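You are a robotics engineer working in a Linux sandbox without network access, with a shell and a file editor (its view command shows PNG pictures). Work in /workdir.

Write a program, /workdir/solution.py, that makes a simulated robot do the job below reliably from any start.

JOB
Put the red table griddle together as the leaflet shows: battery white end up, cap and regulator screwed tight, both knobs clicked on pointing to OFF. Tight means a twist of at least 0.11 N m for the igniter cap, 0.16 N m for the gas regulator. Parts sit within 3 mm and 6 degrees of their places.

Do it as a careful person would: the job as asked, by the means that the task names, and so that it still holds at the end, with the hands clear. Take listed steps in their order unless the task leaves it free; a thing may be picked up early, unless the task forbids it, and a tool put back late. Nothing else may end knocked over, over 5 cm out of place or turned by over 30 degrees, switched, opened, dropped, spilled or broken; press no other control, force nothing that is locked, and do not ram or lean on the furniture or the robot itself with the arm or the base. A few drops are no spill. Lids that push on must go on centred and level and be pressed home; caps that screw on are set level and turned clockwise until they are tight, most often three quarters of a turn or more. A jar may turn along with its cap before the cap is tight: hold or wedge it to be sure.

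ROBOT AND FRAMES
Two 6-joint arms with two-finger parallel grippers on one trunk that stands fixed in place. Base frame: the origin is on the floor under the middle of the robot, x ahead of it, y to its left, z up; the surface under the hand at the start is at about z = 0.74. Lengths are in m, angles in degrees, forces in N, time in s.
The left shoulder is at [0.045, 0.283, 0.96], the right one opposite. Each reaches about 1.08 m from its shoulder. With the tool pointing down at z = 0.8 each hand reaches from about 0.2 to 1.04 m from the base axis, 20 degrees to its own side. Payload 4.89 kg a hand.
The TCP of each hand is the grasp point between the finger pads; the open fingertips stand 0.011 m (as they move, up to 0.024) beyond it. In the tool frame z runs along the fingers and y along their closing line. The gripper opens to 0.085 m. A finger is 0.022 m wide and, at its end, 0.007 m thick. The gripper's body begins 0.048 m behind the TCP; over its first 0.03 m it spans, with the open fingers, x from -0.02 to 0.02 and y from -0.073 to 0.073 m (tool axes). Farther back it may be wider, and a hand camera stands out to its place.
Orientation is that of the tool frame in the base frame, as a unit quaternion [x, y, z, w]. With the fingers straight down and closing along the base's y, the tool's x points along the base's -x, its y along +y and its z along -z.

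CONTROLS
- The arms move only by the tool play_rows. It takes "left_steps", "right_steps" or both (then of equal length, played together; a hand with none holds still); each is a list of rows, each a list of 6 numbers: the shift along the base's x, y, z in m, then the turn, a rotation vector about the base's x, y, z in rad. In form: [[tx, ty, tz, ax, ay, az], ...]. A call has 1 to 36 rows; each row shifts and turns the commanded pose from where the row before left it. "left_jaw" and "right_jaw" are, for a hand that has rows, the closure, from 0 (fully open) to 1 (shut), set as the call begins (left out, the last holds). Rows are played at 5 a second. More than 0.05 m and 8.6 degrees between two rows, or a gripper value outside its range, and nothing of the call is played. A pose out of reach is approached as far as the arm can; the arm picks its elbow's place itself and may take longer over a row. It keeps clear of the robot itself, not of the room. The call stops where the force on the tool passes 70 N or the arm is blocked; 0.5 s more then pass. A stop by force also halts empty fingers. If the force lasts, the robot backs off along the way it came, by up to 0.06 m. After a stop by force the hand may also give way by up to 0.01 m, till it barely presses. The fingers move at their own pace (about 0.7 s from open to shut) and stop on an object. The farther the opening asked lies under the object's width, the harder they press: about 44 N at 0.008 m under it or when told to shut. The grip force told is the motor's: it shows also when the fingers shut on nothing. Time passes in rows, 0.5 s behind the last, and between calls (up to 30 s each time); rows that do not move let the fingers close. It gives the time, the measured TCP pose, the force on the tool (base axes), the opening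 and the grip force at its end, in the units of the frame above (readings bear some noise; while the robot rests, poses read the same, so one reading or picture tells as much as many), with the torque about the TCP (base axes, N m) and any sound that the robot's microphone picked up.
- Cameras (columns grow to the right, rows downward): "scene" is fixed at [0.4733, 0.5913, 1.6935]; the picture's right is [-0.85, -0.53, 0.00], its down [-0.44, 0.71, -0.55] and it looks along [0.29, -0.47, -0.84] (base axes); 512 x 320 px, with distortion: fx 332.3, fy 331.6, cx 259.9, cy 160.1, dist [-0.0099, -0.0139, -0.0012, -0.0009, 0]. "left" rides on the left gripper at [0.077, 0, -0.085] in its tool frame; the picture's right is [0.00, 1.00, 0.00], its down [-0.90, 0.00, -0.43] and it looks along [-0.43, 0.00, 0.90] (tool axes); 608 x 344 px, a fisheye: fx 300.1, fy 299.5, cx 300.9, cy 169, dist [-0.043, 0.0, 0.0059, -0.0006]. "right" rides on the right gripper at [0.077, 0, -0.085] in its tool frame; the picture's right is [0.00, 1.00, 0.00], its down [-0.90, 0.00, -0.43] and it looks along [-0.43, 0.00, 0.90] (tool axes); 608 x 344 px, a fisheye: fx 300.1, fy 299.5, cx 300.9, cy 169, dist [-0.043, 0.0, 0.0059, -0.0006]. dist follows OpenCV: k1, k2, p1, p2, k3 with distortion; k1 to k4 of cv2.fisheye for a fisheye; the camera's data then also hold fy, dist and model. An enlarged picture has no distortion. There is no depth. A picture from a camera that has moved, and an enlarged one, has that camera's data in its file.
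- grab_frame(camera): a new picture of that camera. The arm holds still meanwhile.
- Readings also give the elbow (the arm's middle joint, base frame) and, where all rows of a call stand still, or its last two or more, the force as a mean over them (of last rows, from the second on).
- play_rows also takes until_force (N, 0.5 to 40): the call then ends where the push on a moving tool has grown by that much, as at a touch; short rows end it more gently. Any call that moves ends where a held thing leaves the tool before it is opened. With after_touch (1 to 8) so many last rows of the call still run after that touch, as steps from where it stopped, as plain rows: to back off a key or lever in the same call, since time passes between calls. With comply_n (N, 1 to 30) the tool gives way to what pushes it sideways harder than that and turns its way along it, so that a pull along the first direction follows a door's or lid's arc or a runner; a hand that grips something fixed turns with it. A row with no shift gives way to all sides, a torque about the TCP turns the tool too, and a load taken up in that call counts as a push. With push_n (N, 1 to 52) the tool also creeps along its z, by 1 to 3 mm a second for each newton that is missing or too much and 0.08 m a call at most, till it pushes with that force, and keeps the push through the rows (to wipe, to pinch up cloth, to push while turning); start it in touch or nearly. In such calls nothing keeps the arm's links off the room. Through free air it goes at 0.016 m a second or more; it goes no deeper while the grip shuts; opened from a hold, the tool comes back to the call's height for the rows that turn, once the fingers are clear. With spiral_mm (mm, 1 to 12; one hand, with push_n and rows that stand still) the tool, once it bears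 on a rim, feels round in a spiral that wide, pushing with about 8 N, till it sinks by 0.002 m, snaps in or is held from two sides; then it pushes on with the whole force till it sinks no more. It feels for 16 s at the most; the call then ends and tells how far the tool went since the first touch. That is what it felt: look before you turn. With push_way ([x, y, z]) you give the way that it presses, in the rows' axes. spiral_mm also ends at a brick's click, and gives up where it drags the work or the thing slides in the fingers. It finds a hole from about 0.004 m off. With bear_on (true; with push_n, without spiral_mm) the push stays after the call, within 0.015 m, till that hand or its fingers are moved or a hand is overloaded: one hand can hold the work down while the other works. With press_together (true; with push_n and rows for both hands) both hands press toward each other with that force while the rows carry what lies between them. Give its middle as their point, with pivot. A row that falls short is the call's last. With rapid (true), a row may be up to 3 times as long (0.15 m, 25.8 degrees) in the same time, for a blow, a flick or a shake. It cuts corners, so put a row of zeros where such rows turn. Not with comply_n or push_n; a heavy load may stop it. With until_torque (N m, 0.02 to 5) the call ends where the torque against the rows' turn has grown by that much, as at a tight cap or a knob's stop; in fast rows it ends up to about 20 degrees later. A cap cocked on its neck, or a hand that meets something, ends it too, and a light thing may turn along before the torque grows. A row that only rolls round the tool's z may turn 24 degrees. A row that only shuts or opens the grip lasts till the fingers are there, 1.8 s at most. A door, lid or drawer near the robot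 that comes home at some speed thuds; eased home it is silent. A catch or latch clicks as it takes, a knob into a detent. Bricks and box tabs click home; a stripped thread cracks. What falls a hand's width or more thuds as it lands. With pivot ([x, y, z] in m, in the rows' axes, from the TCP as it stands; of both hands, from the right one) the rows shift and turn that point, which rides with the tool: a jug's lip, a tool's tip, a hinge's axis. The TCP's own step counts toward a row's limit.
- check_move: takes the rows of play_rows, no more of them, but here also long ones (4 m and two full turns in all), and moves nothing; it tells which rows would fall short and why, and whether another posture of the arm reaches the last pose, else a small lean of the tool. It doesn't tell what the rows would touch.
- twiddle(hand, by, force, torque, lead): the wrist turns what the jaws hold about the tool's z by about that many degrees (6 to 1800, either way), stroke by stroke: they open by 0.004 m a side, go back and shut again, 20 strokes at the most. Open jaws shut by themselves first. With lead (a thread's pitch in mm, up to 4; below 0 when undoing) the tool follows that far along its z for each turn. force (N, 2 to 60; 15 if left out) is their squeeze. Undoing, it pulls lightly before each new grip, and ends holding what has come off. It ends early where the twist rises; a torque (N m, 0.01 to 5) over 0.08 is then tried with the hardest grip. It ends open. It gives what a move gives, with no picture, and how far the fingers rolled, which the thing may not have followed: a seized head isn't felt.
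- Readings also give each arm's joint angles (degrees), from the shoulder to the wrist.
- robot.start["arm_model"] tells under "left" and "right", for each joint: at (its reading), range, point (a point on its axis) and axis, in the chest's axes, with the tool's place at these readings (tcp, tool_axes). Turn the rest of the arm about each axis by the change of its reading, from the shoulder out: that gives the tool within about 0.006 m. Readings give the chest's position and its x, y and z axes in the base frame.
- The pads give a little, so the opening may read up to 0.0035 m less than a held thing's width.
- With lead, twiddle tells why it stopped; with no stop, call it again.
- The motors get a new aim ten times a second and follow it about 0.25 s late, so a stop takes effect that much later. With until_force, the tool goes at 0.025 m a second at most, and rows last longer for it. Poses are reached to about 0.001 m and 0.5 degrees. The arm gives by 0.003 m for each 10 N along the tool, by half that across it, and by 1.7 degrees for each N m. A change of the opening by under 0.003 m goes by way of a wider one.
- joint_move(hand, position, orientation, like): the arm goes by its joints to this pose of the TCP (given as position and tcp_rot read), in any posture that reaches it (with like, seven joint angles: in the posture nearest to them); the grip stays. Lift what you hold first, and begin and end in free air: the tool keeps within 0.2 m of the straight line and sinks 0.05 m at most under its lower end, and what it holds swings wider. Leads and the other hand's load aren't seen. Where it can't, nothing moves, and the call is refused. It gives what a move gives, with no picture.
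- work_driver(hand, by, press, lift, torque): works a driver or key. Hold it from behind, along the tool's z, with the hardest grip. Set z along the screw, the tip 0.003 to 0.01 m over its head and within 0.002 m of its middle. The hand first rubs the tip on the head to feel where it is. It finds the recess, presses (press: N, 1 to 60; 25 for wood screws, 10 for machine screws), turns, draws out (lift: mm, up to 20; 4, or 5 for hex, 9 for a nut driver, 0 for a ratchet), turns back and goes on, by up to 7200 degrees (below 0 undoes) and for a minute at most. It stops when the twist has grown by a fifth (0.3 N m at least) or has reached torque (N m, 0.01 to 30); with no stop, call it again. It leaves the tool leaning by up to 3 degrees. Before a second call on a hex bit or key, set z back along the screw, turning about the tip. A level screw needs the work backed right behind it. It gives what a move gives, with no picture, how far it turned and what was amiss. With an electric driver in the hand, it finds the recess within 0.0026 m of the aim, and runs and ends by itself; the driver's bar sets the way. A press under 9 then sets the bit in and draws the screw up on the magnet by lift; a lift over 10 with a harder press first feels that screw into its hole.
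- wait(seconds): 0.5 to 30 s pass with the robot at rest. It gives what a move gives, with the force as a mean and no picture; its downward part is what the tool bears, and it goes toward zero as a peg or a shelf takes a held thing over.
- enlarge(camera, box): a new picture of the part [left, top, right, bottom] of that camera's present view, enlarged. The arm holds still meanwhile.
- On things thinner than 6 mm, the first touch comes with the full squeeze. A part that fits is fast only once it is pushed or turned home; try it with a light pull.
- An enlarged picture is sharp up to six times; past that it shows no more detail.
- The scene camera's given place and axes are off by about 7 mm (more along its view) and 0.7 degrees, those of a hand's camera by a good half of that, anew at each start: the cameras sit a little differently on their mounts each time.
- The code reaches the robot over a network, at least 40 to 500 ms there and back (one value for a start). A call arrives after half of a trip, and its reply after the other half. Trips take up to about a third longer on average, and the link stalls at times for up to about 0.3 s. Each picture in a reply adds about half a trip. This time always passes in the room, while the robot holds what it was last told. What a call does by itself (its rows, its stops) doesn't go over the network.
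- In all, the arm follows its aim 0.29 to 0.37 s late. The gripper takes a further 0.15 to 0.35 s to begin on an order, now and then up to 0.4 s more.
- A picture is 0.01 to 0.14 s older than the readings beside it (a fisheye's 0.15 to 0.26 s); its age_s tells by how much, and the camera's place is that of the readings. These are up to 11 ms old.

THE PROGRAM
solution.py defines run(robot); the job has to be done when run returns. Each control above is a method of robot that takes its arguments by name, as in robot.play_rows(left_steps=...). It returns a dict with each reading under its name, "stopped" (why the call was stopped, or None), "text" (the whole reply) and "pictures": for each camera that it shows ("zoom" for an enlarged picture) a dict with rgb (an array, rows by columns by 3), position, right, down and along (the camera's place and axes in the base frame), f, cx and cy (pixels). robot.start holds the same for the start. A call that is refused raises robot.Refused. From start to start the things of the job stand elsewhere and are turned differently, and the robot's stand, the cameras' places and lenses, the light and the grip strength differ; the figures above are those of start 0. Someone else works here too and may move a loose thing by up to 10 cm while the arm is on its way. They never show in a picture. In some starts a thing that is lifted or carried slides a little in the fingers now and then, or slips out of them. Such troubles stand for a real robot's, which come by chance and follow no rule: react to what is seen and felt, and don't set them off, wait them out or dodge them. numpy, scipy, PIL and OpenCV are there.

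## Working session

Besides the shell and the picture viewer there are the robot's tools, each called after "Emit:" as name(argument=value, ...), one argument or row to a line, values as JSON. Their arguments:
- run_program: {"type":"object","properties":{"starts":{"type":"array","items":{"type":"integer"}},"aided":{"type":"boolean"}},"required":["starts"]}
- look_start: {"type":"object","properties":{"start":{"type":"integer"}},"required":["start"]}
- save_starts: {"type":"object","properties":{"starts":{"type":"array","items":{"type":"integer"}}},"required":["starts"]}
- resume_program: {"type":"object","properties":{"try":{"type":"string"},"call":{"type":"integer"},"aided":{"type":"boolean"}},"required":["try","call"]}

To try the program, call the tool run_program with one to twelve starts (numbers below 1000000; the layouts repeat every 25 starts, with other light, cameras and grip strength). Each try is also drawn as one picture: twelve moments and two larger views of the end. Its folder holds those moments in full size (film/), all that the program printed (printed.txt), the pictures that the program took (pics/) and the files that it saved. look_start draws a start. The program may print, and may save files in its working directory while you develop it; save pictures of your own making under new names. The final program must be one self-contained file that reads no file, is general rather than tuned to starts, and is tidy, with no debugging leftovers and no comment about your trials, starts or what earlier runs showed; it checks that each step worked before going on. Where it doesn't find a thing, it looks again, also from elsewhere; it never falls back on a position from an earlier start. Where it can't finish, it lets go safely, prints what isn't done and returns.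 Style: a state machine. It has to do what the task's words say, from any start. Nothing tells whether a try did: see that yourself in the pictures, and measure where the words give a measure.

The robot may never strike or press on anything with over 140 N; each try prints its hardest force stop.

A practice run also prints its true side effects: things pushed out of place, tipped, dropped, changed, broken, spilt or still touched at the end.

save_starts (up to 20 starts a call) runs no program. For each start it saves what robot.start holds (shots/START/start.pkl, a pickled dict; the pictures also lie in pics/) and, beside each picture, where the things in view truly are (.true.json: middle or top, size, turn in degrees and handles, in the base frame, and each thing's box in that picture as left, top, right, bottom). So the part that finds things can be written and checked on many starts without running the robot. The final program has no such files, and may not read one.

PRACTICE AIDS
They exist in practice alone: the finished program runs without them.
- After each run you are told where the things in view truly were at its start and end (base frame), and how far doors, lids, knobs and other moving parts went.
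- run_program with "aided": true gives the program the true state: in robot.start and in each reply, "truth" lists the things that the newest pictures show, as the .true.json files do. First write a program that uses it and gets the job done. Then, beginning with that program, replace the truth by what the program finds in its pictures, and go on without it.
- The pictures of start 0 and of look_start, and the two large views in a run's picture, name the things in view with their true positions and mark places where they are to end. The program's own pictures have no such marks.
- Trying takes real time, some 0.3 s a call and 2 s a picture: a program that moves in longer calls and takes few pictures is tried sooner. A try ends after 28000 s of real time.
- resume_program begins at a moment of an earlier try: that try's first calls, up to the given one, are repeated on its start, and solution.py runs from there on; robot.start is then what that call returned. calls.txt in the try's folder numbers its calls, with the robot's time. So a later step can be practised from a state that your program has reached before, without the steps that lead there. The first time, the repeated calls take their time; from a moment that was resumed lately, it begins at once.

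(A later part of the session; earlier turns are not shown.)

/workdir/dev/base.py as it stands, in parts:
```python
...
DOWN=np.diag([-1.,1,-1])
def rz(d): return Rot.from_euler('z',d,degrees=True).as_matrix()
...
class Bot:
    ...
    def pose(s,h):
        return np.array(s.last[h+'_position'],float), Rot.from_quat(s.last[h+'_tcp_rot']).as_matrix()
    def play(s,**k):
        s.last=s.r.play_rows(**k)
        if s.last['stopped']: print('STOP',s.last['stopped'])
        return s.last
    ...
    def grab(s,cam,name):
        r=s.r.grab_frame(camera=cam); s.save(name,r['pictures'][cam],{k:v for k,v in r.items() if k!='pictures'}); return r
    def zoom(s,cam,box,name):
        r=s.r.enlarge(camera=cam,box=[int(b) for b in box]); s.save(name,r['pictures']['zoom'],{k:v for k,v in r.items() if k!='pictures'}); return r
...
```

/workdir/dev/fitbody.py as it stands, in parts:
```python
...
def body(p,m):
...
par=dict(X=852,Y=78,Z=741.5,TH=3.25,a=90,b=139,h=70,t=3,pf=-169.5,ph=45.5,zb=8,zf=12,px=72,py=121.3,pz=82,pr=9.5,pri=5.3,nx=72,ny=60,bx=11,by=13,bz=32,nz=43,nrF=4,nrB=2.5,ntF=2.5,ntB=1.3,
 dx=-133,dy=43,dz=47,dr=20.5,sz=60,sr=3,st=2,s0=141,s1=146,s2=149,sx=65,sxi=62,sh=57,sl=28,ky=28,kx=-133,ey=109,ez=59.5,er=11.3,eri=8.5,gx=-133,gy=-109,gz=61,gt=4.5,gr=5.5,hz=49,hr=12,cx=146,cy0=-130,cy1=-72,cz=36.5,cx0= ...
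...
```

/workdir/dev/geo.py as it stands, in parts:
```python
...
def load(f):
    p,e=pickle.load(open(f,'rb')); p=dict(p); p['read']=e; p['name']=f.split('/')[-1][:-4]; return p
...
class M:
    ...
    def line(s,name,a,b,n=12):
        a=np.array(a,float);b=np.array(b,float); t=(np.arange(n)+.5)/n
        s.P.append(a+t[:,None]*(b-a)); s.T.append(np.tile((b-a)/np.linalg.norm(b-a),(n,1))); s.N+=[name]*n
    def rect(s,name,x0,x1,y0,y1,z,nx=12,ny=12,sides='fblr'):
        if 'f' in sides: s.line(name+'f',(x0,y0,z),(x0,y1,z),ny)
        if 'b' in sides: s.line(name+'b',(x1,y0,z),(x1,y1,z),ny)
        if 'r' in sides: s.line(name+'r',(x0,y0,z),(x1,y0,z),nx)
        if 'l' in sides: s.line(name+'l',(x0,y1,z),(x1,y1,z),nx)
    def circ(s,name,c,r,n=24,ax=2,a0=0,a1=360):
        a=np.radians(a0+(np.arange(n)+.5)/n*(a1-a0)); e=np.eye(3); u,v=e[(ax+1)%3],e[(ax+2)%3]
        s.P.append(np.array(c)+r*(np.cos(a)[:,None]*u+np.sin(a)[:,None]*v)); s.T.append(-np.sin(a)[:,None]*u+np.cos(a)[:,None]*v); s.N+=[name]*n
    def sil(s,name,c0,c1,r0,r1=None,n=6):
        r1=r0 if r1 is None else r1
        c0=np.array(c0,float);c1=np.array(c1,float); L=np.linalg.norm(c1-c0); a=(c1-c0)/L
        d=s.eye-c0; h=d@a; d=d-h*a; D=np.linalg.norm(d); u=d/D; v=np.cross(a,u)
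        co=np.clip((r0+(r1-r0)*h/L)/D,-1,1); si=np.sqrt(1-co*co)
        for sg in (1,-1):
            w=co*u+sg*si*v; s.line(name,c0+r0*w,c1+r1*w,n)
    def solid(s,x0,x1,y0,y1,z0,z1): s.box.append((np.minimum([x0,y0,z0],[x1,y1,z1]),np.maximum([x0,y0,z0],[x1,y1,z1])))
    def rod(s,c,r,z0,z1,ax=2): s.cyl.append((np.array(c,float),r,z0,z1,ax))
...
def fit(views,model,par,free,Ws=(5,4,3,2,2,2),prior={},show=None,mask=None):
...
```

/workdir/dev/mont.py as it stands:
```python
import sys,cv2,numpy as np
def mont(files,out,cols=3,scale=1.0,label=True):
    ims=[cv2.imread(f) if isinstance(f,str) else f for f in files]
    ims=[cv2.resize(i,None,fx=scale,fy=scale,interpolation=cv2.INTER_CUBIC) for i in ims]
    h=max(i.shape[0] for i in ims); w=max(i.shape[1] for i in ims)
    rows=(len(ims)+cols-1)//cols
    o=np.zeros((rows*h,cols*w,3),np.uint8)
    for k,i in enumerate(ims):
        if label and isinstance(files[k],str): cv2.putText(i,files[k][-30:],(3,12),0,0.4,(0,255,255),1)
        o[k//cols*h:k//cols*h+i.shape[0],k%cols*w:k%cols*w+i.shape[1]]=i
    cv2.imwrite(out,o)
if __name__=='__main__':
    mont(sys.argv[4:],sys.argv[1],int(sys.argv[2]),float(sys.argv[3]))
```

View /workdir/dev/m.png

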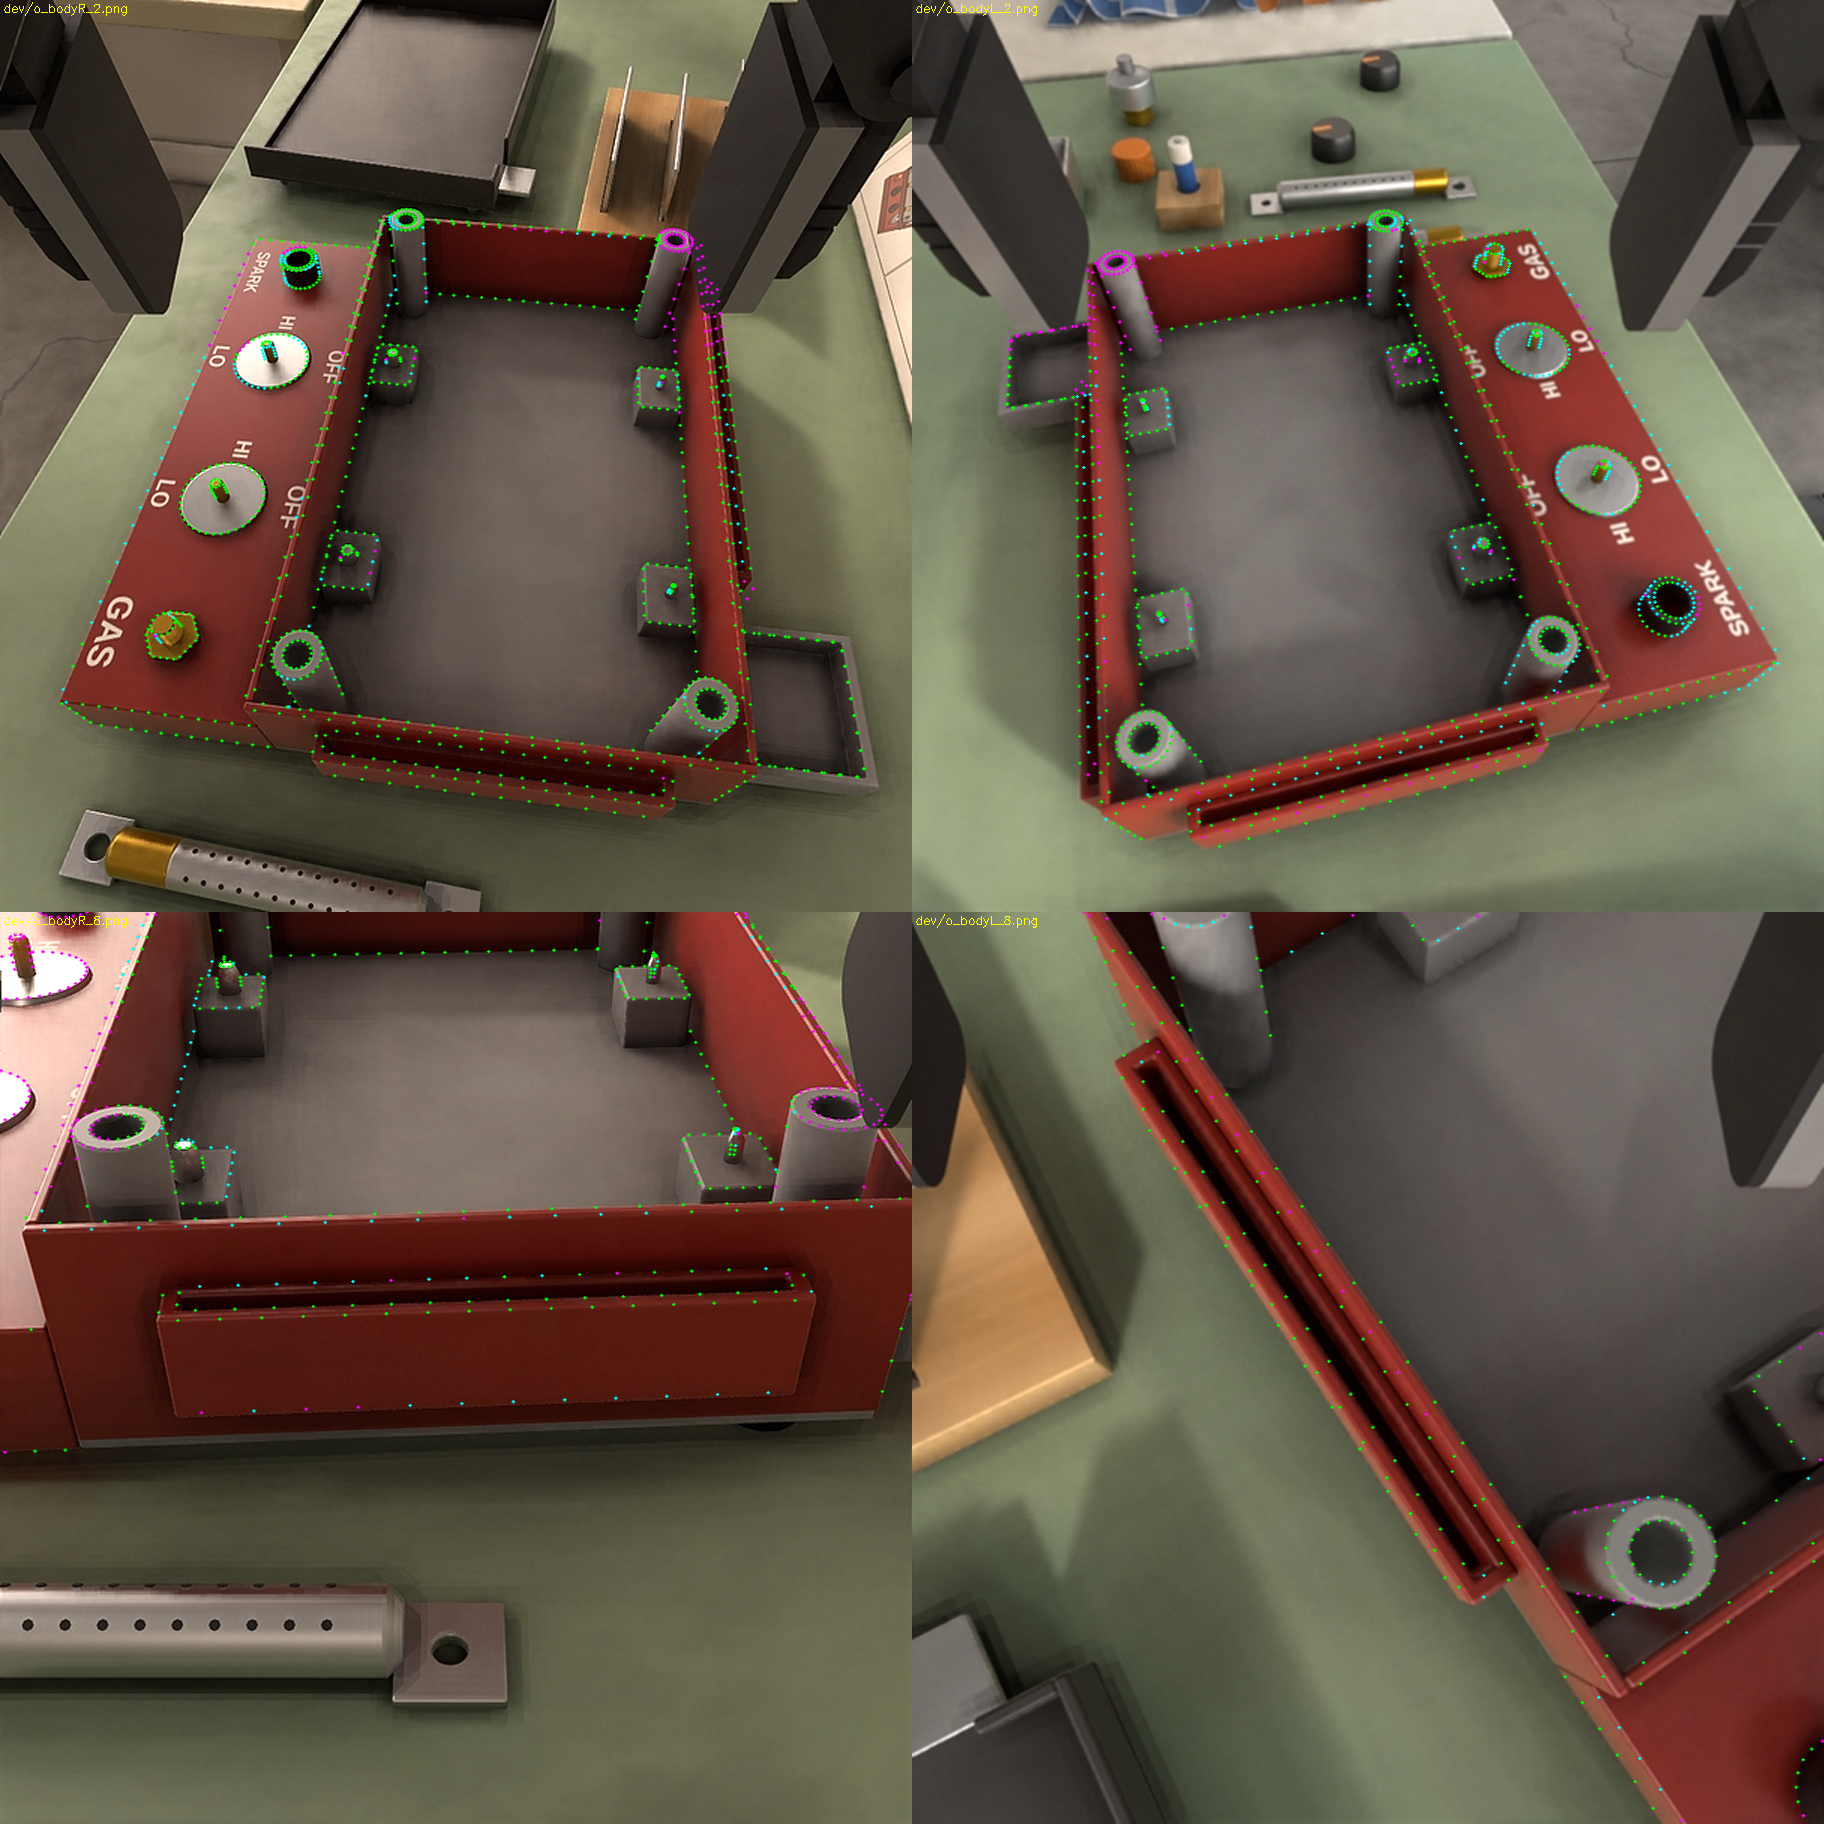

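```bash
cd /workdir; cat > dev/fit2.py <<'E'
from fitbody import *
par.update(json.load(open('/workdir/dev/body.json')))
par.update(a=90,b=140,h=70,t=3,pf=-170,ph=46,zb=12,zf=16,px=72,py=122,pr=9,pri=5,nx=72,ny=60,bx=11,by=14,bz=34,dx=-133,dy=42.5,dz=48,dr=19,s0=143,s1=148,s2=151,sx=65,sxi=62,sh=56,ey=110,gy=-110,kx=-133,gx=-133,er=10,eri=8,ez=58,cx=146,ct=4,cy0=-132,cy1=-71,cz=38,nrB=2.3,ntB=1)
views=[(load(f),f.split('body')[1][0]) for f in sorted(glob.glob('/workdir/runs/005_start0/body*.pkl'))]
for k in 'RL':
    p=dict(par); p[k+'6']=0
    vs=[v for v in views if v[1]==k]
    fit(vs,body,p,['X','Y','Z','TH']+[k+str(i) for i in range(6)],Ws=(4,3,2,2))
    fit(vs,body,p,['X','Y','Z','TH','RX','RY']+[k+str(i) for i in range(7)] if not p.update(RX=0,RY=0) else 0,Ws=(3,2,2))
    for v in vs:
        q=dict(p); print(v[0]['name'],np.round(v[0]['position'],3),v[0]['f'])
        fit([v],body,q,['X','Y','Z','TH']+(['RX','RY'] if v[0]['f']<800 else []),Ws=(3,2,2))
E
time python3 dev/fit2.py
```

```text
n 4129 median 0.3758566630383647
X=852.61(0.01)  Y=77.79(0.02)  Z=739.28(0.07)  TH=3.13(0.01)  R0=-4.00(0.06)  R1=-2.22(0.06)  R2=-0.28(0.06)  R3=0.47(0.10)  R4=4.16(0.16)  R5=0.83(0.20)
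n 4134 median 0.37468186767210804
X=852.59(0.02)  Y=77.89(0.02)  Z=739.32(0.07)  TH=3.17(0.01)  RX=0.11(0.01)  RY=0.02(0.01)  R0=-4.29(0.05)  R1=-2.65(0.08)  R2=-0.98(0.14)  R3=-0.87(0.18)  R4=4.99(0.16)  R5=0.77(0.19)  R6=2.06(0.42)
bodyR_0 [0.668 0.077 1.104] 486.1
n 769 median 0.34407184600371654
X=852.52(0.04)  Y=77.90(0.03)  Z=739.42(0.05)  TH=3.16(0.01)  RX=0.04(0.04)  RY=-0.02(0.03)
bodyR_1 [ 0.733 -0.079  1.092] 486.1
n 914 median 0.2817281311496212
X=852.78(0.03)  Y=78.01(0.04)  Z=739.19(0.05)  TH=3.18(0.01)  RX=0.16(0.02)  RY=0.03(0.02)
bodyR_2 [ 0.854 -0.125  1.075] 486.1
n 933 median 0.2777108919500649
X=852.57(0.03)  Y=77.74(0.04)  Z=739.33(0.05)  TH=3.13(0.01)  RX=0.09(0.02)  RY=0.09(0.03)
bodyR_3 [ 0.533 -0.03   1.036] 567.0
n 806 median 0.4446137121971336
X=852.56(0.06)  Y=77.99(0.03)  Z=739.28(0.05)  TH=3.26(0.02)  RX=0.12(0.02)  RY=0.01(0.02)
bodyR_5 [0.577 0.002 0.936] 959.8
n 204 median 0.4911843888313556
X=853.39(0.07)  Y=77.61(0.05)  Z=738.51(0.05)  TH=3.27(0.02)
bodyR_6 [ 0.704 -0.152  0.933] 959.8
n 227 median 0.542276352319979
X=852.58(0.03)  Y=78.17(0.06)  Z=739.16(0.05)  TH=3.17(0.01)
bodyR_8 [ 0.851 -0.26   0.94 ] 808.6
n 340 median 0.4295379112667687
X=852.57(0.03)  Y=77.85(0.08)  Z=739.35(0.05)  TH=3.20(0.02)
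n 4372 median 0.4486118067977942
X=852.19(0.01)  Y=76.33(0.01)  Z=740.87(0.04)  TH=3.17(0.01)  L0=-1.79(0.04)  L1=1.45(0.04)  L2=2.00(0.04)  L3=-2.17(0.09)  L4=-5.62(0.12)  L5=0.68(0.16)
n 4372 median 0.44361594576595764
X=852.17(0.02)  Y=76.27(0.02)  Z=740.92(0.05)  TH=3.18(0.01)  RX=-0.05(0.01)  RY=0.01(0.01)  L0=-1.79(0.04)  L1=1.37(0.05)  L2=1.55(0.10)  L3=-2.56(0.15)  L4=-5.69(0.12)  L5=0.41(0.16)  L6=1.35(0.36)
bodyL_0 [0.666 0.076 1.105] 486.1
n 769 median 0.3974509693416809
X=852.16(0.04)  Y=76.50(0.03)  Z=741.28(0.06)  TH=3.16(0.01)  RX=-0.01(0.04)  RY=-0.10(0.03)
bodyL_1 [0.731 0.231 1.092] 486.1
n 873 median 0.34945872052555504
X=852.07(0.03)  Y=76.18(0.04)  Z=740.80(0.06)  TH=3.18(0.01)  RX=-0.12(0.03)  RY=-0.04(0.03)
bodyL_2 [0.857 0.279 1.075] 486.1
n 917 median 0.359701942520483
X=852.51(0.03)  Y=76.23(0.04)  Z=740.92(0.06)  TH=3.27(0.01)  RX=-0.08(0.02)  RY=-0.10(0.03)
bodyL_3 [0.53  0.178 1.039] 567.0
n 808 median 0.48422146256042187
X=851.93(0.06)  Y=76.02(0.03)  Z=741.27(0.05)  TH=3.11(0.01)  RX=-0.04(0.02)  RY=-0.04(0.02)
bodyL_5 [0.575 0.149 0.935] 959.8
n 216 median 0.4523799061633779
X=851.78(0.06)  Y=76.06(0.05)  Z=741.17(0.04)  TH=3.00(0.03)
bodyL_6 [0.702 0.302 0.934] 959.8
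n 251 median 0.344963084820792
X=852.14(0.02)  Y=75.97(0.06)  Z=740.63(0.04)  TH=3.16(0.02)
bodyL_7 [0.711 0.18  0.998] 1879.6
n 47 median 0.37057436527702126
X=852.06(0.11)  Y=76.02(0.15)  Z=741.18(0.11)  TH=3.07(0.06)
bodyL_8 [0.797 0.239 0.997] 697.1
n 207 median 0.41112836788317997
X=852.25(0.08)  Y=76.20(0.05)  Z=741.23(0.16)  TH=3.20(0.02)  RX=-0.13(0.05)  RY=-0.01(0.05)
bodyL_9 [0.831 0.411 0.94 ] 808.6
n 346 median 0.4234660018109935
X=852.08(0.03)  Y=76.50(0.09)  Z=741.00(0.06)  TH=3.32(0.02)
real	0m28.951s
user	0m28.479s
sys	0m0.593s
```

```bash
cd /workdir; cat > dev/fitparts.py <<'E'
from geo import *
from mont import mont
import glob,json
d='/workdir/runs/005_start0/'
C={}
for k,v in zip('RL',[[-4.0,-2.22,-0.28,0.47,4.16,0.83],[-1.79,1.45,2.0,-2.17,-5.62,0.68]]):
    for i in range(6): C[k+str(i)]=v[i]
def burner(p,m):
    for s,k in ((1,'B'),(-1,'F')):
        m.rect('tab',min(s*p['t0'],s*p['t1']),max(s*p['t0'],s*p['t1']),-p['w'],p['w'],p['tz'],6,8,'lr'+('b' if s>0 else 'f')); m.circ('h',(s*p['hx'],0,p['tz']),p['r'+k],16)
    m.sil('tube',(-58,0,p['z']),(58,0,p['z']),p['r'],n=20); m.circ('br',(p['bx'],0,p['z']),p['r'],16,ax=0); m.rod((0,p['z']),p['r'],-62,62,ax=0); return m
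def knob(p,m):
    m.circ('b',(0,0,0.3),p['r'],36); m.circ('t',(0,0,p['h']),p['rt'],36); m.sil('s',(0,0,0),(0,0,p['h2']),p['r'],n=6); m.circ('sh',(0,0,p['h2']),p['r'],36); m.rod((0,0),p['r'],0,p['h2']); m.rod((0,0),p['rt'],0,p['h'])
    m.rect('p',p['p0'],p['p1'],-p['pw'],p['pw'],20,8,3); return m
def cap(p,m):
    m.circ('b',(0,0,0.3),p['r'],36); m.circ('t',(0,0,p['h']),p['rt'],36); m.sil('s',(0,0,0),(0,0,p['h']),p['r'],n=6); m.rod((0,0),p['r'],0,p['h']); return m
def reg(p,m):
    m.circ('t',(0,0,p['h']),p['rt'],24); m.sil('s',(0,0,p['h1']),(0,0,p['h']),p['rt'],n=4); m.circ('t',(0,0,p['h1']),p['rt'],24); m.rod((0,0),p['rt'],0,p['h'])
    m.circ('t',(0,0,p['h2']),p['r'],36); m.circ('t',(0,0,p['h3']),p['r'],36); m.sil('s',(0,0,p['h3']),(0,0,p['h2']),p['r']); m.rod((0,0),p['r'],p['h3'],p['h2']); m.rod((0,0),12,p['h3'],p['h2']+2)
    m.circ('t',(0,0,0.3),p['rn'],24); m.sil('s',(0,0,0),(0,0,p['h3']),p['rn']); m.rod((0,0),p['rn'],0,p['h3']); return m
def batt(p,m):
    m.circ('t',(0,0,p['h']),p['r'],24); m.circ('t',(0,0,p['hw']),p['r'],24); m.sil('s',(0,0,22),(0,0,p['h']),p['r'],n=12); m.rod((0,0),p['r'],6,p['h']); m.circ('n',(0,0,p['hn']),p['rn'],12); return m
def holder(p,m):
    m.rect('t',-p['a'],p['a'],-p['a'],p['a'],p['h']); m.rect('b',-p['a'],p['a'],-p['a'],p['a'],0.3); m.solid(-p['a'],p['a'],-p['a'],p['a'],0,p['h']); m.rod((0,0),7,6,55); m.circ('h',(0,0,p['h']),p['r']); return m
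def cup(p,m):
    a,b,t,c=p['a'],p['b'],p['t'],5
    for A,B,z in ((a,b,p['h']),(a-t,b-t,p['h']),(p['a0'],p['b0'],0.5)):
        for s in (1,-1): m.line('e',(s*A,-B+c,z),(s*A,B-c,z)); m.line('e',(-A+c,s*B,z),(A-c,s*B,z))
    m.solid(-p['a0'],p['a0'],-p['b0'],p['b0'],0,p['h']-1); return m
def block(p,m):
    m.rect('t',-p['a'],p['a'],-p['b'],p['b'],p['h'],16,24); m.rect('t',-p['a'],p['a'],-p['b'],p['b'],0.3,16,24); m.solid(-p['a'],p['a'],-p['b'],p['b'],0,p['h'])
    for i,L in enumerate((60,60,90)):
        x=p[f'x{i}']; y=p[f'y{i}']; m.rect('g',x-p['t'],x+p['t'],y-L,y+L,p['gh'],2,16); m.solid(x-2,x+2,y-L,y+L,6,p['gh']-1)
    return m
def plate(p,m):
    a,b,h,t=p['a'],p['b'],p['h'],p['t']
    for s in (1,-1):
        m.line('o',(-a,s*b,h),(a,s*b,h),20); m.line('i',(-a,s*(b-t),h),(a,s*(b-t),h),20); m.line('u',(-a,s*b,p['z0']),(a,s*b,p['z0']),20); m.solid(-a,a,s*b,s*(b-t),p['z0'],h)
        for u in (1,-1): m.line('v',(u*a,s*b,p['z0']),(u*a,s*b,h),5)
    m.line('o',(a,p['g1'],h),(a,b,h),24); m.line('i',(a-t,p['g1'],h),(a-t,b,h),24); m.solid(a-t,a,p['g1'],b,p['z0'],h); m.line('u',(a,-b,p['z0']),(a,b,p['z0']),24)
    m.line('f',(-a,-b,p['hf']),(-a,b,p['hf']),24); m.line('f',(-a+t,-b,p['hf']),(-a+t,b,p['hf']),24);  m.line('u',(-a,-b,p['z0']),(-a,b,p['z0']),24); m.solid(-a,-a+t,-b,b,p['z0'],p['hf'])
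    m.solid(-a,a,-b,b,p['z0'],p['zf']); m.rect('sp',p['s0'],p['s1'],p['sy0'],p['sy1'],p['zf'],6,6); return m
def go(model,files,k,par,fixed=('Z',),Ws=(12,8,6,4,3,3)):
    print('==',model.__name__)
    free=[q for q in par if q not in fixed]; par=dict(par,**C)
    return fit([(load(d+f+'.pkl'),k) for f in files],model,par,free,Ws=Ws)
ims=[]
ims+=go(burner,['burner_0','burner_1','burner_2','burner_3'],'R',dict(X=774,Y=-184,Z=739.3,TH=-2,t0=61,t1=83,w=12,tz=2,hx=72,rB=3.6,rF=5.2,z=9,r=9,bx=-38),('Z','t0'))[3:]
ims+=go(knob,['knob_0','knob_1','burner_2','burner_3'],'R',dict(X=787,Y=-247,Z=739.3,TH=4,r=17,rt=15,h=19,h2=15,p0=3,p1=17,pw=2))[1:2]
ims+=go(cap,['cap_1','burner_2'],'R',dict(X=940,Y=-246,Z=739.3,TH=0,r=14,rt=13.5,h=21),('Z','TH'))[:1]
ims+=go(reg,['reg_1','reg_2','reg_3'],'R',dict(X=937,Y=-322,Z=739.3,TH=0,r=18,rt=6,h=50,h1=39,h2=34,h3=16,rn=11.5),('Z','TH'))[2:]
ims+=go(batt,['batt_1','batt_2','batt_3'],'R',dict(X=899,Y=-191,Z=739.3,TH=0,r=7,h=54.5,hw=40,hn=56,rn=2.6),('Z','TH'))[2:]
go(holder,['batt_1','batt_2','batt_3'],'R',dict(X=899,Y=-191,Z=739.3,TH=-4,a=22,h=20,r=8.5))
ims+=go(cup,['cup_2','cup_3'],'R',dict(X=1000,Y=-213,Z=739.3,TH=0,a=23,b=26,t=2.5,h=40,a0=21,b0=24))[1:]
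ims+=go(block,['guard_1','guard_2','guard_3'],'L',dict(X=926,Y=363,Z=740.9,TH=-3,a=55,b=100,h=20,x0=-40,x1=0,x2=40,y0=0,y1=0,y2=0,t=1.5,gh=58),Ws=(7,5,4,3,3))[1:2]
ims+=go(plate,['plate_0','plate_1','plate_2','plate_3','guard_2','guard_3'],'L',dict(X=725,Y=441,Z=740.9,TH=-3,a=90,b=138,h=38,t=3,z0=12,hf=24,zf=18,g1=-85,s0=88,s1=112,sy0=-116,sy1=-88),('Z','g1'),Ws=(8,6,4,3,3))[2:4]
mont(ims,'/workdir/dev/m.png',3,0.7)
E
time python3 dev/fitparts.py
```

```text
== burner
n 454 median 0.21649165076255747
X=775.25(0.03)  Y=-183.83(0.01)  TH=-2.20(0.01)  t1=82.97(0.03)  w=11.93(0.02)  tz=3.11(0.04)  hx=72.08(0.03)  rB=3.51(0.04)  rF=5.01(0.02)  z=9.37(0.05)  r=8.90(0.02)  bx=-36.07(0.05)
== knob
n 325 median 0.3404679064054643
X=788.08(0.02)  Y=-247.22(0.01)  TH=3.89(0.14)  r=17.83(0.02)  rt=14.95(0.01)  h=20.48(0.04)  h2=14.39(0.11)  p0=1.39(10.00)  p1=15.73(0.04)  pw=2.00(0.03)
== cap
n 140 median 0.32197377133968885
X=941.45(0.03)  Y=-245.80(0.01)  r=14.04(0.02)  rt=13.81(0.01)  h=19.88(0.05)
== reg
n 361 median 0.5092504611597227
X=938.36(0.01)  Y=-321.77(0.01)  r=17.84(0.01)  rt=5.98(0.01)  h=50.48(0.02)  h1=39.05(0.05)  h2=35.92(0.02)  h3=17.37(0.03)  rn=11.54(0.02)
== batt
n 200 median 0.34220716770973986
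X=900.23(0.01)  Y=-190.89(0.01)  r=6.97(0.01)  h=54.70(0.02)  hw=36.32(0.16)  hn=56.21(0.03)  rn=2.61(0.02)
== holder
n 234 median 0.6971488661919014
X=900.50(0.02)  Y=-190.85(0.01)  TH=-3.66(0.03)  a=22.01(0.01)  h=19.35(0.03)  r=8.42(0.02)
== cup
n 232 median 0.3259950011123633
X=1000.73(0.02)  Y=-212.39(0.01)  TH=0.43(0.04)  a=22.76(0.02)  b=25.89(0.01)  t=2.60(0.02)  h=39.75(0.02)  a0=20.59(0.03)  b0=22.97(0.03)
== block
n 568 median 0.2684644136022213
X=926.30(0.03)  Y=363.25(0.02)  TH=-3.34(0.02)  a=54.60(0.03)  b=99.98(0.02)  h=20.06(0.05)  x0=-39.92(0.04)  x1=0.13(0.05)  x2=40.18(0.05)  y0=0.04(0.08)  y1=-0.03(0.08)  y2=-0.15(0.10)  t=1.91(0.02)  gh=57.45(0.04)
== plate
n 885 median 0.2568911156422121
X=725.26(0.02)  Y=441.42(0.02)  TH=-3.21(0.01)  a=89.61(0.03)  b=137.78(0.03)  h=37.61(0.04)  t=0.06(0.03)  z0=16.35(0.32)  hf=23.10(0.08)  zf=17.17(0.06)  s0=89.18(0.09)  s1=112.18(0.07)  sy0=-116.92(0.10)  sy1=-87.04(0.08)
real	0m7.958s
user	0m6.976s
sys	0m0.517s
```

View /workdir/dev/m.png

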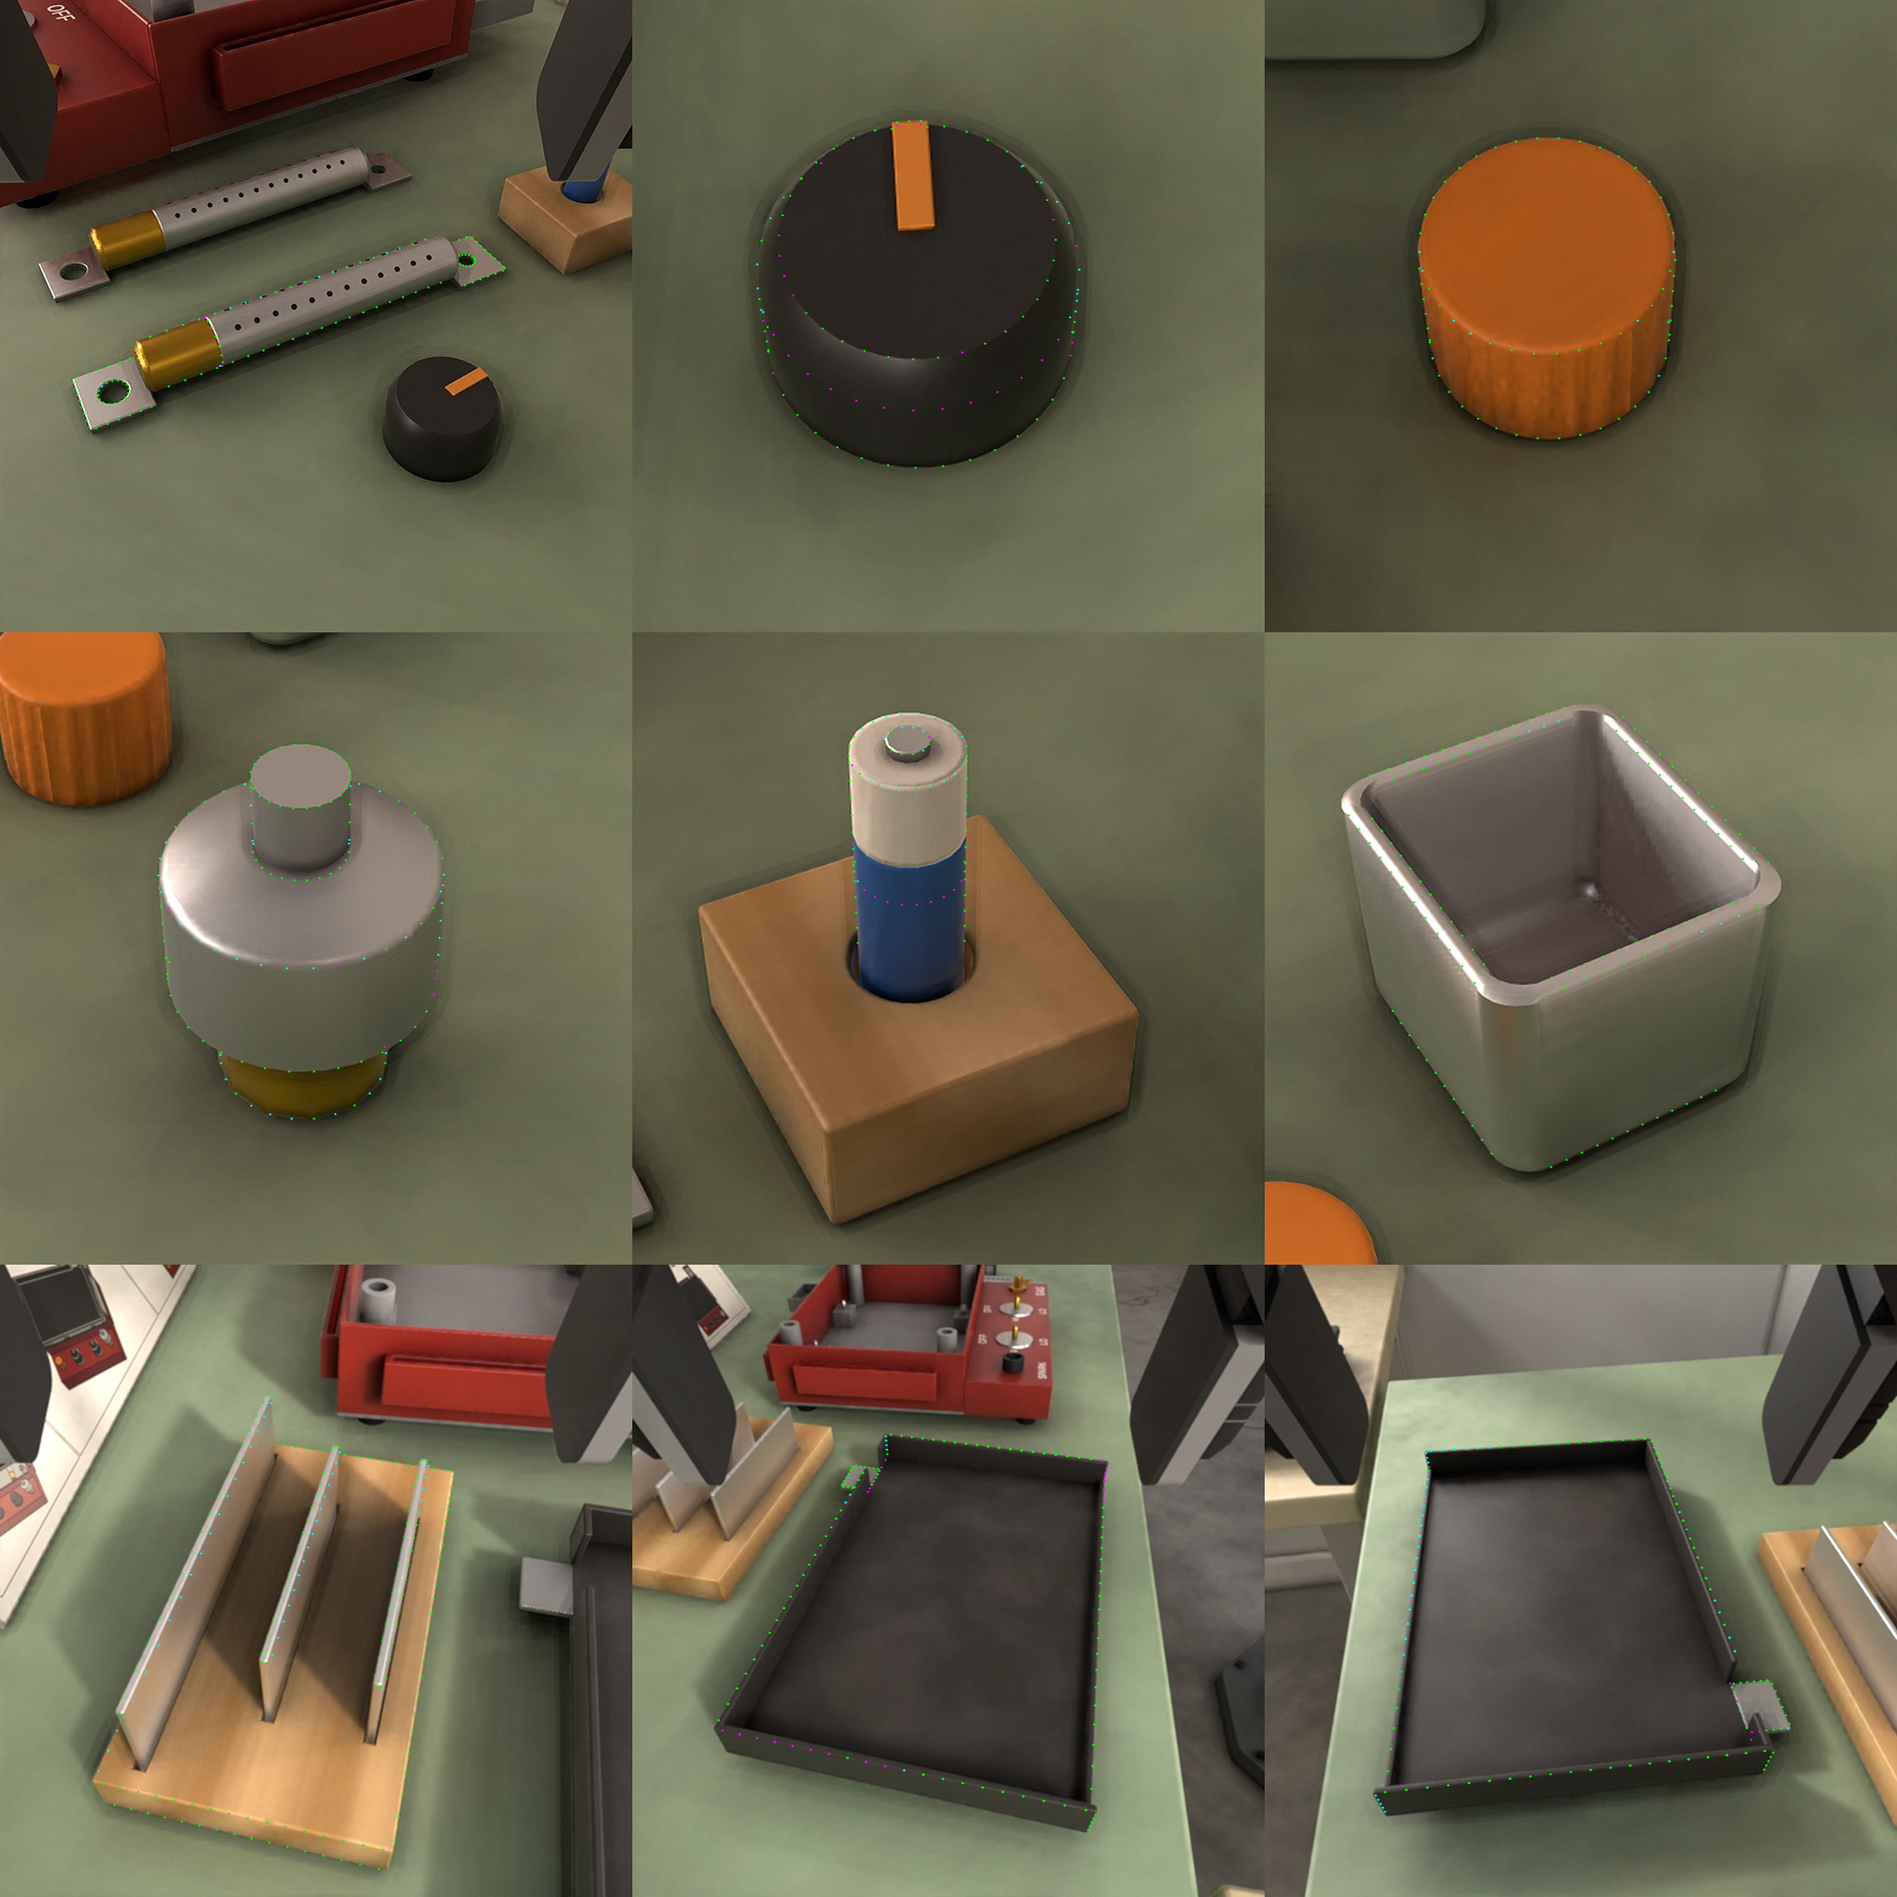

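```bash
cd /workdir
cat > dev/exp.py <<'E'
import time
def short(r,h):
    t=[l for l in r['text'].split('\n') if not l.startswith(('left_','right_','chest','clock','left joints','right joints'))]
    return f"t={r['clock']} p={np.round(np.array(r[h+'_position'])*1000,1)} F={r[h+'_wrist_force']} M={r[h+'_moment']} w={r[h+'_gripper_width']} g={r[h+'_gripper_force']} el={r[h+'_joint angles'][3]} {r['stopped'] or ''} {t or ''}"
class X(Bot):
    def fine(s,h,p,R,n=3,tag='',**k):
        for i in range(n):
            s.go(h,p,R,**k); p1,R1=s.pose(h); e=(p1-p)*1000; a=np.degrees(Rot.from_matrix(R1@R.T).as_rotvec())
            print('  fine',tag,i,np.round(e,2),np.round(a,2))
            if np.linalg.norm(e)<0.3 and np.linalg.norm(a)<0.2: break
    def jaw(s,h,w,rows=1):
        s.play(**{h+'_steps':[[0]*6]*rows,h+'_jaw':float(np.clip(1-w/0.085,0,1))}); print('jaw',w,short(s.last,h))
    def by(s,h,d,n=1,tag='',rot=(0,0,0),**k):
        s.play(**{h+'_steps':[[float(x)/n for x in list(d)+list(rot)]]*n},**k); print(tag,short(s.last,h))
    def call(s,name,h,**k):
        s.last=getattr(s.r,name)(**k); print(name,k,short(s.last,h)); return s.last
def frame(x,y,z,th):
    return lambda a,b,c:(np.array([x,y,z])+rz(th)@np.array([a,b,c],float))/1000
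def tcp_for(tip,R,ext=0.0245):
    return tip-R[:,2]*ext
E
cat dev/base.py dev/exp.py > solution.py; cat >> solution.py <<'E'
def run(robot):
    b=X(robot)
    # plate: back rim
    h='left'; P=frame(725.26,441.42,740.9,-3.21); R=rz(-3.21-90)@DOWN
    b.go(h,P(88,0,120),R,jaw=0.75); b.fine(h,P(88,0,75),R); b.grab(h,'plate_pre')
    b.fine(h,P(88,0,45),R); b.jaw(h,0); b.call('wait',h,seconds=1); b.grab(h,'plate_held')
    for i in range(4): b.by(h,(0,0,0.008),2,'lift')
    b.call('wait',h,seconds=1); b.grab(h,'plate_up'); b.zoom('scene',[130,190,290,320],'plate_scene')
    b.by(h,(0,0,-0.032),6,'down'); b.jaw(h,0.02); b.by(h,(0,0,0.09),3)
    # block by first guard
    G=frame(926.3,363.25,740.9,-3.34); R=rz(-3.34-90)@DOWN
    b.fine(h,G(-40,0,110),R); b.grab(h,'guard_pre'); b.fine(h,G(-40,0,66),R); b.jaw(h,0); b.grab(h,'guard_held')
    for i in range(3): b.by(h,(-0.008,0,0),3,'pull block',until_force=15)
    b.jaw(h,0.02); b.by(h,(0,0,0.09),3); b.grab(h,'guard_after')
    # body by front wall
    B=frame(852.2,76.3,740.9,3.17); R=rz(3.17-90)@DOWN
    b.fine(h,B(-88.5,0,140),R); b.fine(h,B(-88.5,0,78),R); b.jaw(h,0); b.grab(h,'body_held')
    for i in range(4): b.by(h,(-0.008,0,0),3,'pull body',until_force=35)
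    b.call('wait',h,seconds=1)
    b.jaw(h,0.02); b.by(h,(0,0,0.12),3); b.grab(h,'body_after')
E
```

```text
(no output)
```

Emit:
run_program(
  starts=[0],
  aided=true,
)

```text
start 0: the program ran to its end; ended at 77 s after 52 calls; force stops 0; side effects: none; picture: runs/006_start0/film.png
truly, at the start (base frame, m): table griddle body middle [0.84, 0.076, 0.781], turned -87.0 degrees; burner tube middle [0.78, -0.115, 0.749], turned -90.0 degrees; burner tube middle [0.774, -0.185, 0.749], turned -92.0 degrees; igniter battery middle [0.899, -0.192, 0.771], turned -94.0 degrees; short wind guard middle [0.886, 0.366, 0.772], turned -93.0 degrees; short wind guard middle [0.926, 0.364, 0.772], turned -93.0 degrees; long wind guard middle [0.966, 0.361, 0.772], turned -93.0 degrees; drip cup middle [1.0, -0.214, 0.76], turned -90.0 degrees; small cooking plate middle [0.736, 0.441, 0.759], turned -93.0 degrees; control knob middle [0.787, -0.248, 0.75], turned -86.0 degrees; control knob middle [0.731, -0.345, 0.75], turned -88.0 degrees; igniter cap middle [0.94, -0.247, 0.75], turned -98.0 degrees; gas regulator middle [0.937, -0.323, 0.765], turned -85.0 degrees; battery holder middle [0.899, -0.192, 0.75], turned -94.0 degrees; orange napkin middle [0.725, -0.641, 0.746]
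truly, at the end (base frame, m): table griddle body middle [0.812, 0.077, 0.781], turned -87.0 degrees; burner tube middle [0.78, -0.115, 0.749], turned -90.0 degrees; burner tube middle [0.774, -0.185, 0.749], turned -92.0 degrees; igniter battery middle [0.899, -0.192, 0.771], turned -94.0 degrees; short wind guard middle [0.862, 0.365, 0.772], turned -93.0 degrees; short wind guard middle [0.903, 0.364, 0.772], turned -93.0 degrees; long wind guard middle [0.943, 0.362, 0.772], turned -93.0 degrees; drip cup middle [1.0, -0.214, 0.76], turned -90.0 degrees; small cooking plate middle [0.737, 0.442, 0.759], turned -93.0 degrees; control knob middle [0.787, -0.248, 0.75], turned -86.0 degrees; control knob middle [0.731, -0.345, 0.75], turned -88.0 degrees; igniter cap middle [0.94, -0.247, 0.75], turned -98.0 degrees; gas regulator middle [0.937, -0.323, 0.765], turned -85.0 degrees; battery holder middle [0.899, -0.192, 0.75], turned -94.0 degrees; guard block middle [0.902, 0.364, 0.75], turned -93.0 degrees; orange napkin middle [0.725, -0.641, 0.746]
0.03] w=0.0033 g=39.8 el=74.9  
wait {'seconds': 1} t=24.5 p=[813.5 436.7 819. ] F=[0.5, 0.1, -6.8] M=[-0.05, -0.5, 0.03] w=0.0033 g=40.2 el=74.9  
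down t=28.0 p=[814.2 436.7 788.6] F=[-0.3, -0.8, -2.8] M=[0.34, -0.22, -0.12] w=0.0033 g=39.9 el=75.3  
jaw 0.02 t=29.6 p=[813.7 436.6 787.3] F=[0.5, -0.5, -0.1] M=[0.02, 0.02, 0.0] w=0.0199 g=0.1 el=76.1  
 t=31.3 p=[812.4 436.9 876.3] F=[0.7, 0.2, 0.5] M=[-0.02, -0.01, 0.0] w=0.0199 g=0.0 el=72.8  
  fine  0 [ 1.03 -1.28  0.5 ] [0.17 0.32 0.02]
  fine  1 [-0.07  0.32  0.4 ] [0.   0.16 0.02]
  fine  2 [ 0.03  0.22 -0.7 ] [0.01 0.32 0.02]
  fine  0 [2.23 0.42 1.4 ] [-0.09 -0.4   0.02]
  fine  1 [-0.67 -0.28  0.1 ] [ 0.32 -0.17  0.02]
  fine  2 [ 0.03 -0.48 -0.8 ] [-0.16  0.17  0.02]
jaw 0 t=42.3 p=[886.4 365.3 806.2] F=[0.1, 0.0, -0.7] M=[-0.02, 0.01, 0.04] w=0.0027 g=38.4 el=55.7  
pull block t=44.5 p=[877.8 365.8 806.5] F=[0.5, -0.5, -0.7] M=[0.04, -0.06, -0.03] w=0.0027 g=38.4 el=58.4  
pull block t=46.2 p=[869.9 365.2 806.2] F=[2.7, 0.1, 2.0] M=[0.0, -0.13, 0.0] w=0.0027 g=38.2 el=60.7  
pull block t=47.9 p=[861.2 365.  806.3] F=[1.9, 0.7, 2.0] M=[0.03, -0.15, -0.01] w=0.0027 g=38.4 el=63.2  
jaw 0.02 t=49.6 p=[860.4 364.8 805.1] F=[0.1, 0.0, -0.6] M=[0.01, 0.01, 0.01] w=0.0198 g=0.0 el=63.0  
 t=51.2 p=[861.6 366.6 895.9] F=[1.1, 0.1, -0.5] M=[0.01, 0.02, -0.03] w=0.0198 g=0.0 el=58.1  
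  fine  0 [-2.24 -0.21 -1.6 ] [0.   0.   0.07]
  fine  1 [ 0.76 -0.51  0.  ] [0.   0.   0.07]
  fine  2 [ 0.86 -0.41  0.9 ] [0.   0.   0.07]
  fine  0 [ 0.76 -0.21  1.5 ] [-0.    0.16  0.07]
  fine  1 [-0.84  0.09  0.4 ] [ 0.    0.   -0.42]
  fine  2 [-1.04  0.09 -1.1 ] [0.   0.   0.15]
jaw 0 t=62.9 p=[763.1  71.5 817.8] F=[-0.4, -0.4, 0.3] M=[0.05, -0.03, -0.04] w=0.0028 g=39.4 el=67.2  
pull body t=65.2 p=[759.6  71.6 817.8] F=[13.3, -1.0, 0.3] M=[0.03, -0.12, -0.03] w=0.0028 g=39.3 el=68.6  
pull body t=66.9 p=[751.4  72.  817.8] F=[12.2, 0.4, 0.3] M=[-0.01, -0.12, -0.02] w=0.0028 g=39.5 el=70.6  
pull body t=68.6 p=[743.9  72.2 817.8] F=[12.5, 0.5, 0.5] M=[-0.42, -0.15, -0.09] w=0.0028 g=39.5 el=72.2  
pull body t=70.3 p=[735.5  72.4 818. ] F=[14.0, 0.3, -0.4] M=[-0.02, -0.13, 0.02] w=0.0028 g=40.0 el=73.9  
wait {'seconds': 1} t=72.2 p=[735.5  72.4 818. ] F=[13.2, 0.6, 0.1] M=[0.04, -0.13, 0.04] w=0.0028 g=39.7 el=74.0  
jaw 0.02 t=74.3 p=[735.6  72.4 818. ] F=[-0.3, -0.9, 0.4] M=[0.02, 0.03, 0.0] w=0.0198 g=0.0 el=73.8  
 t=76.0 p=[732.2  72.1 937.5] F=[-0.6, -0.7, -0.6] M=[-0.02, 0.01, 0.02] w=0.0198 g=0.1 el=67.3
```

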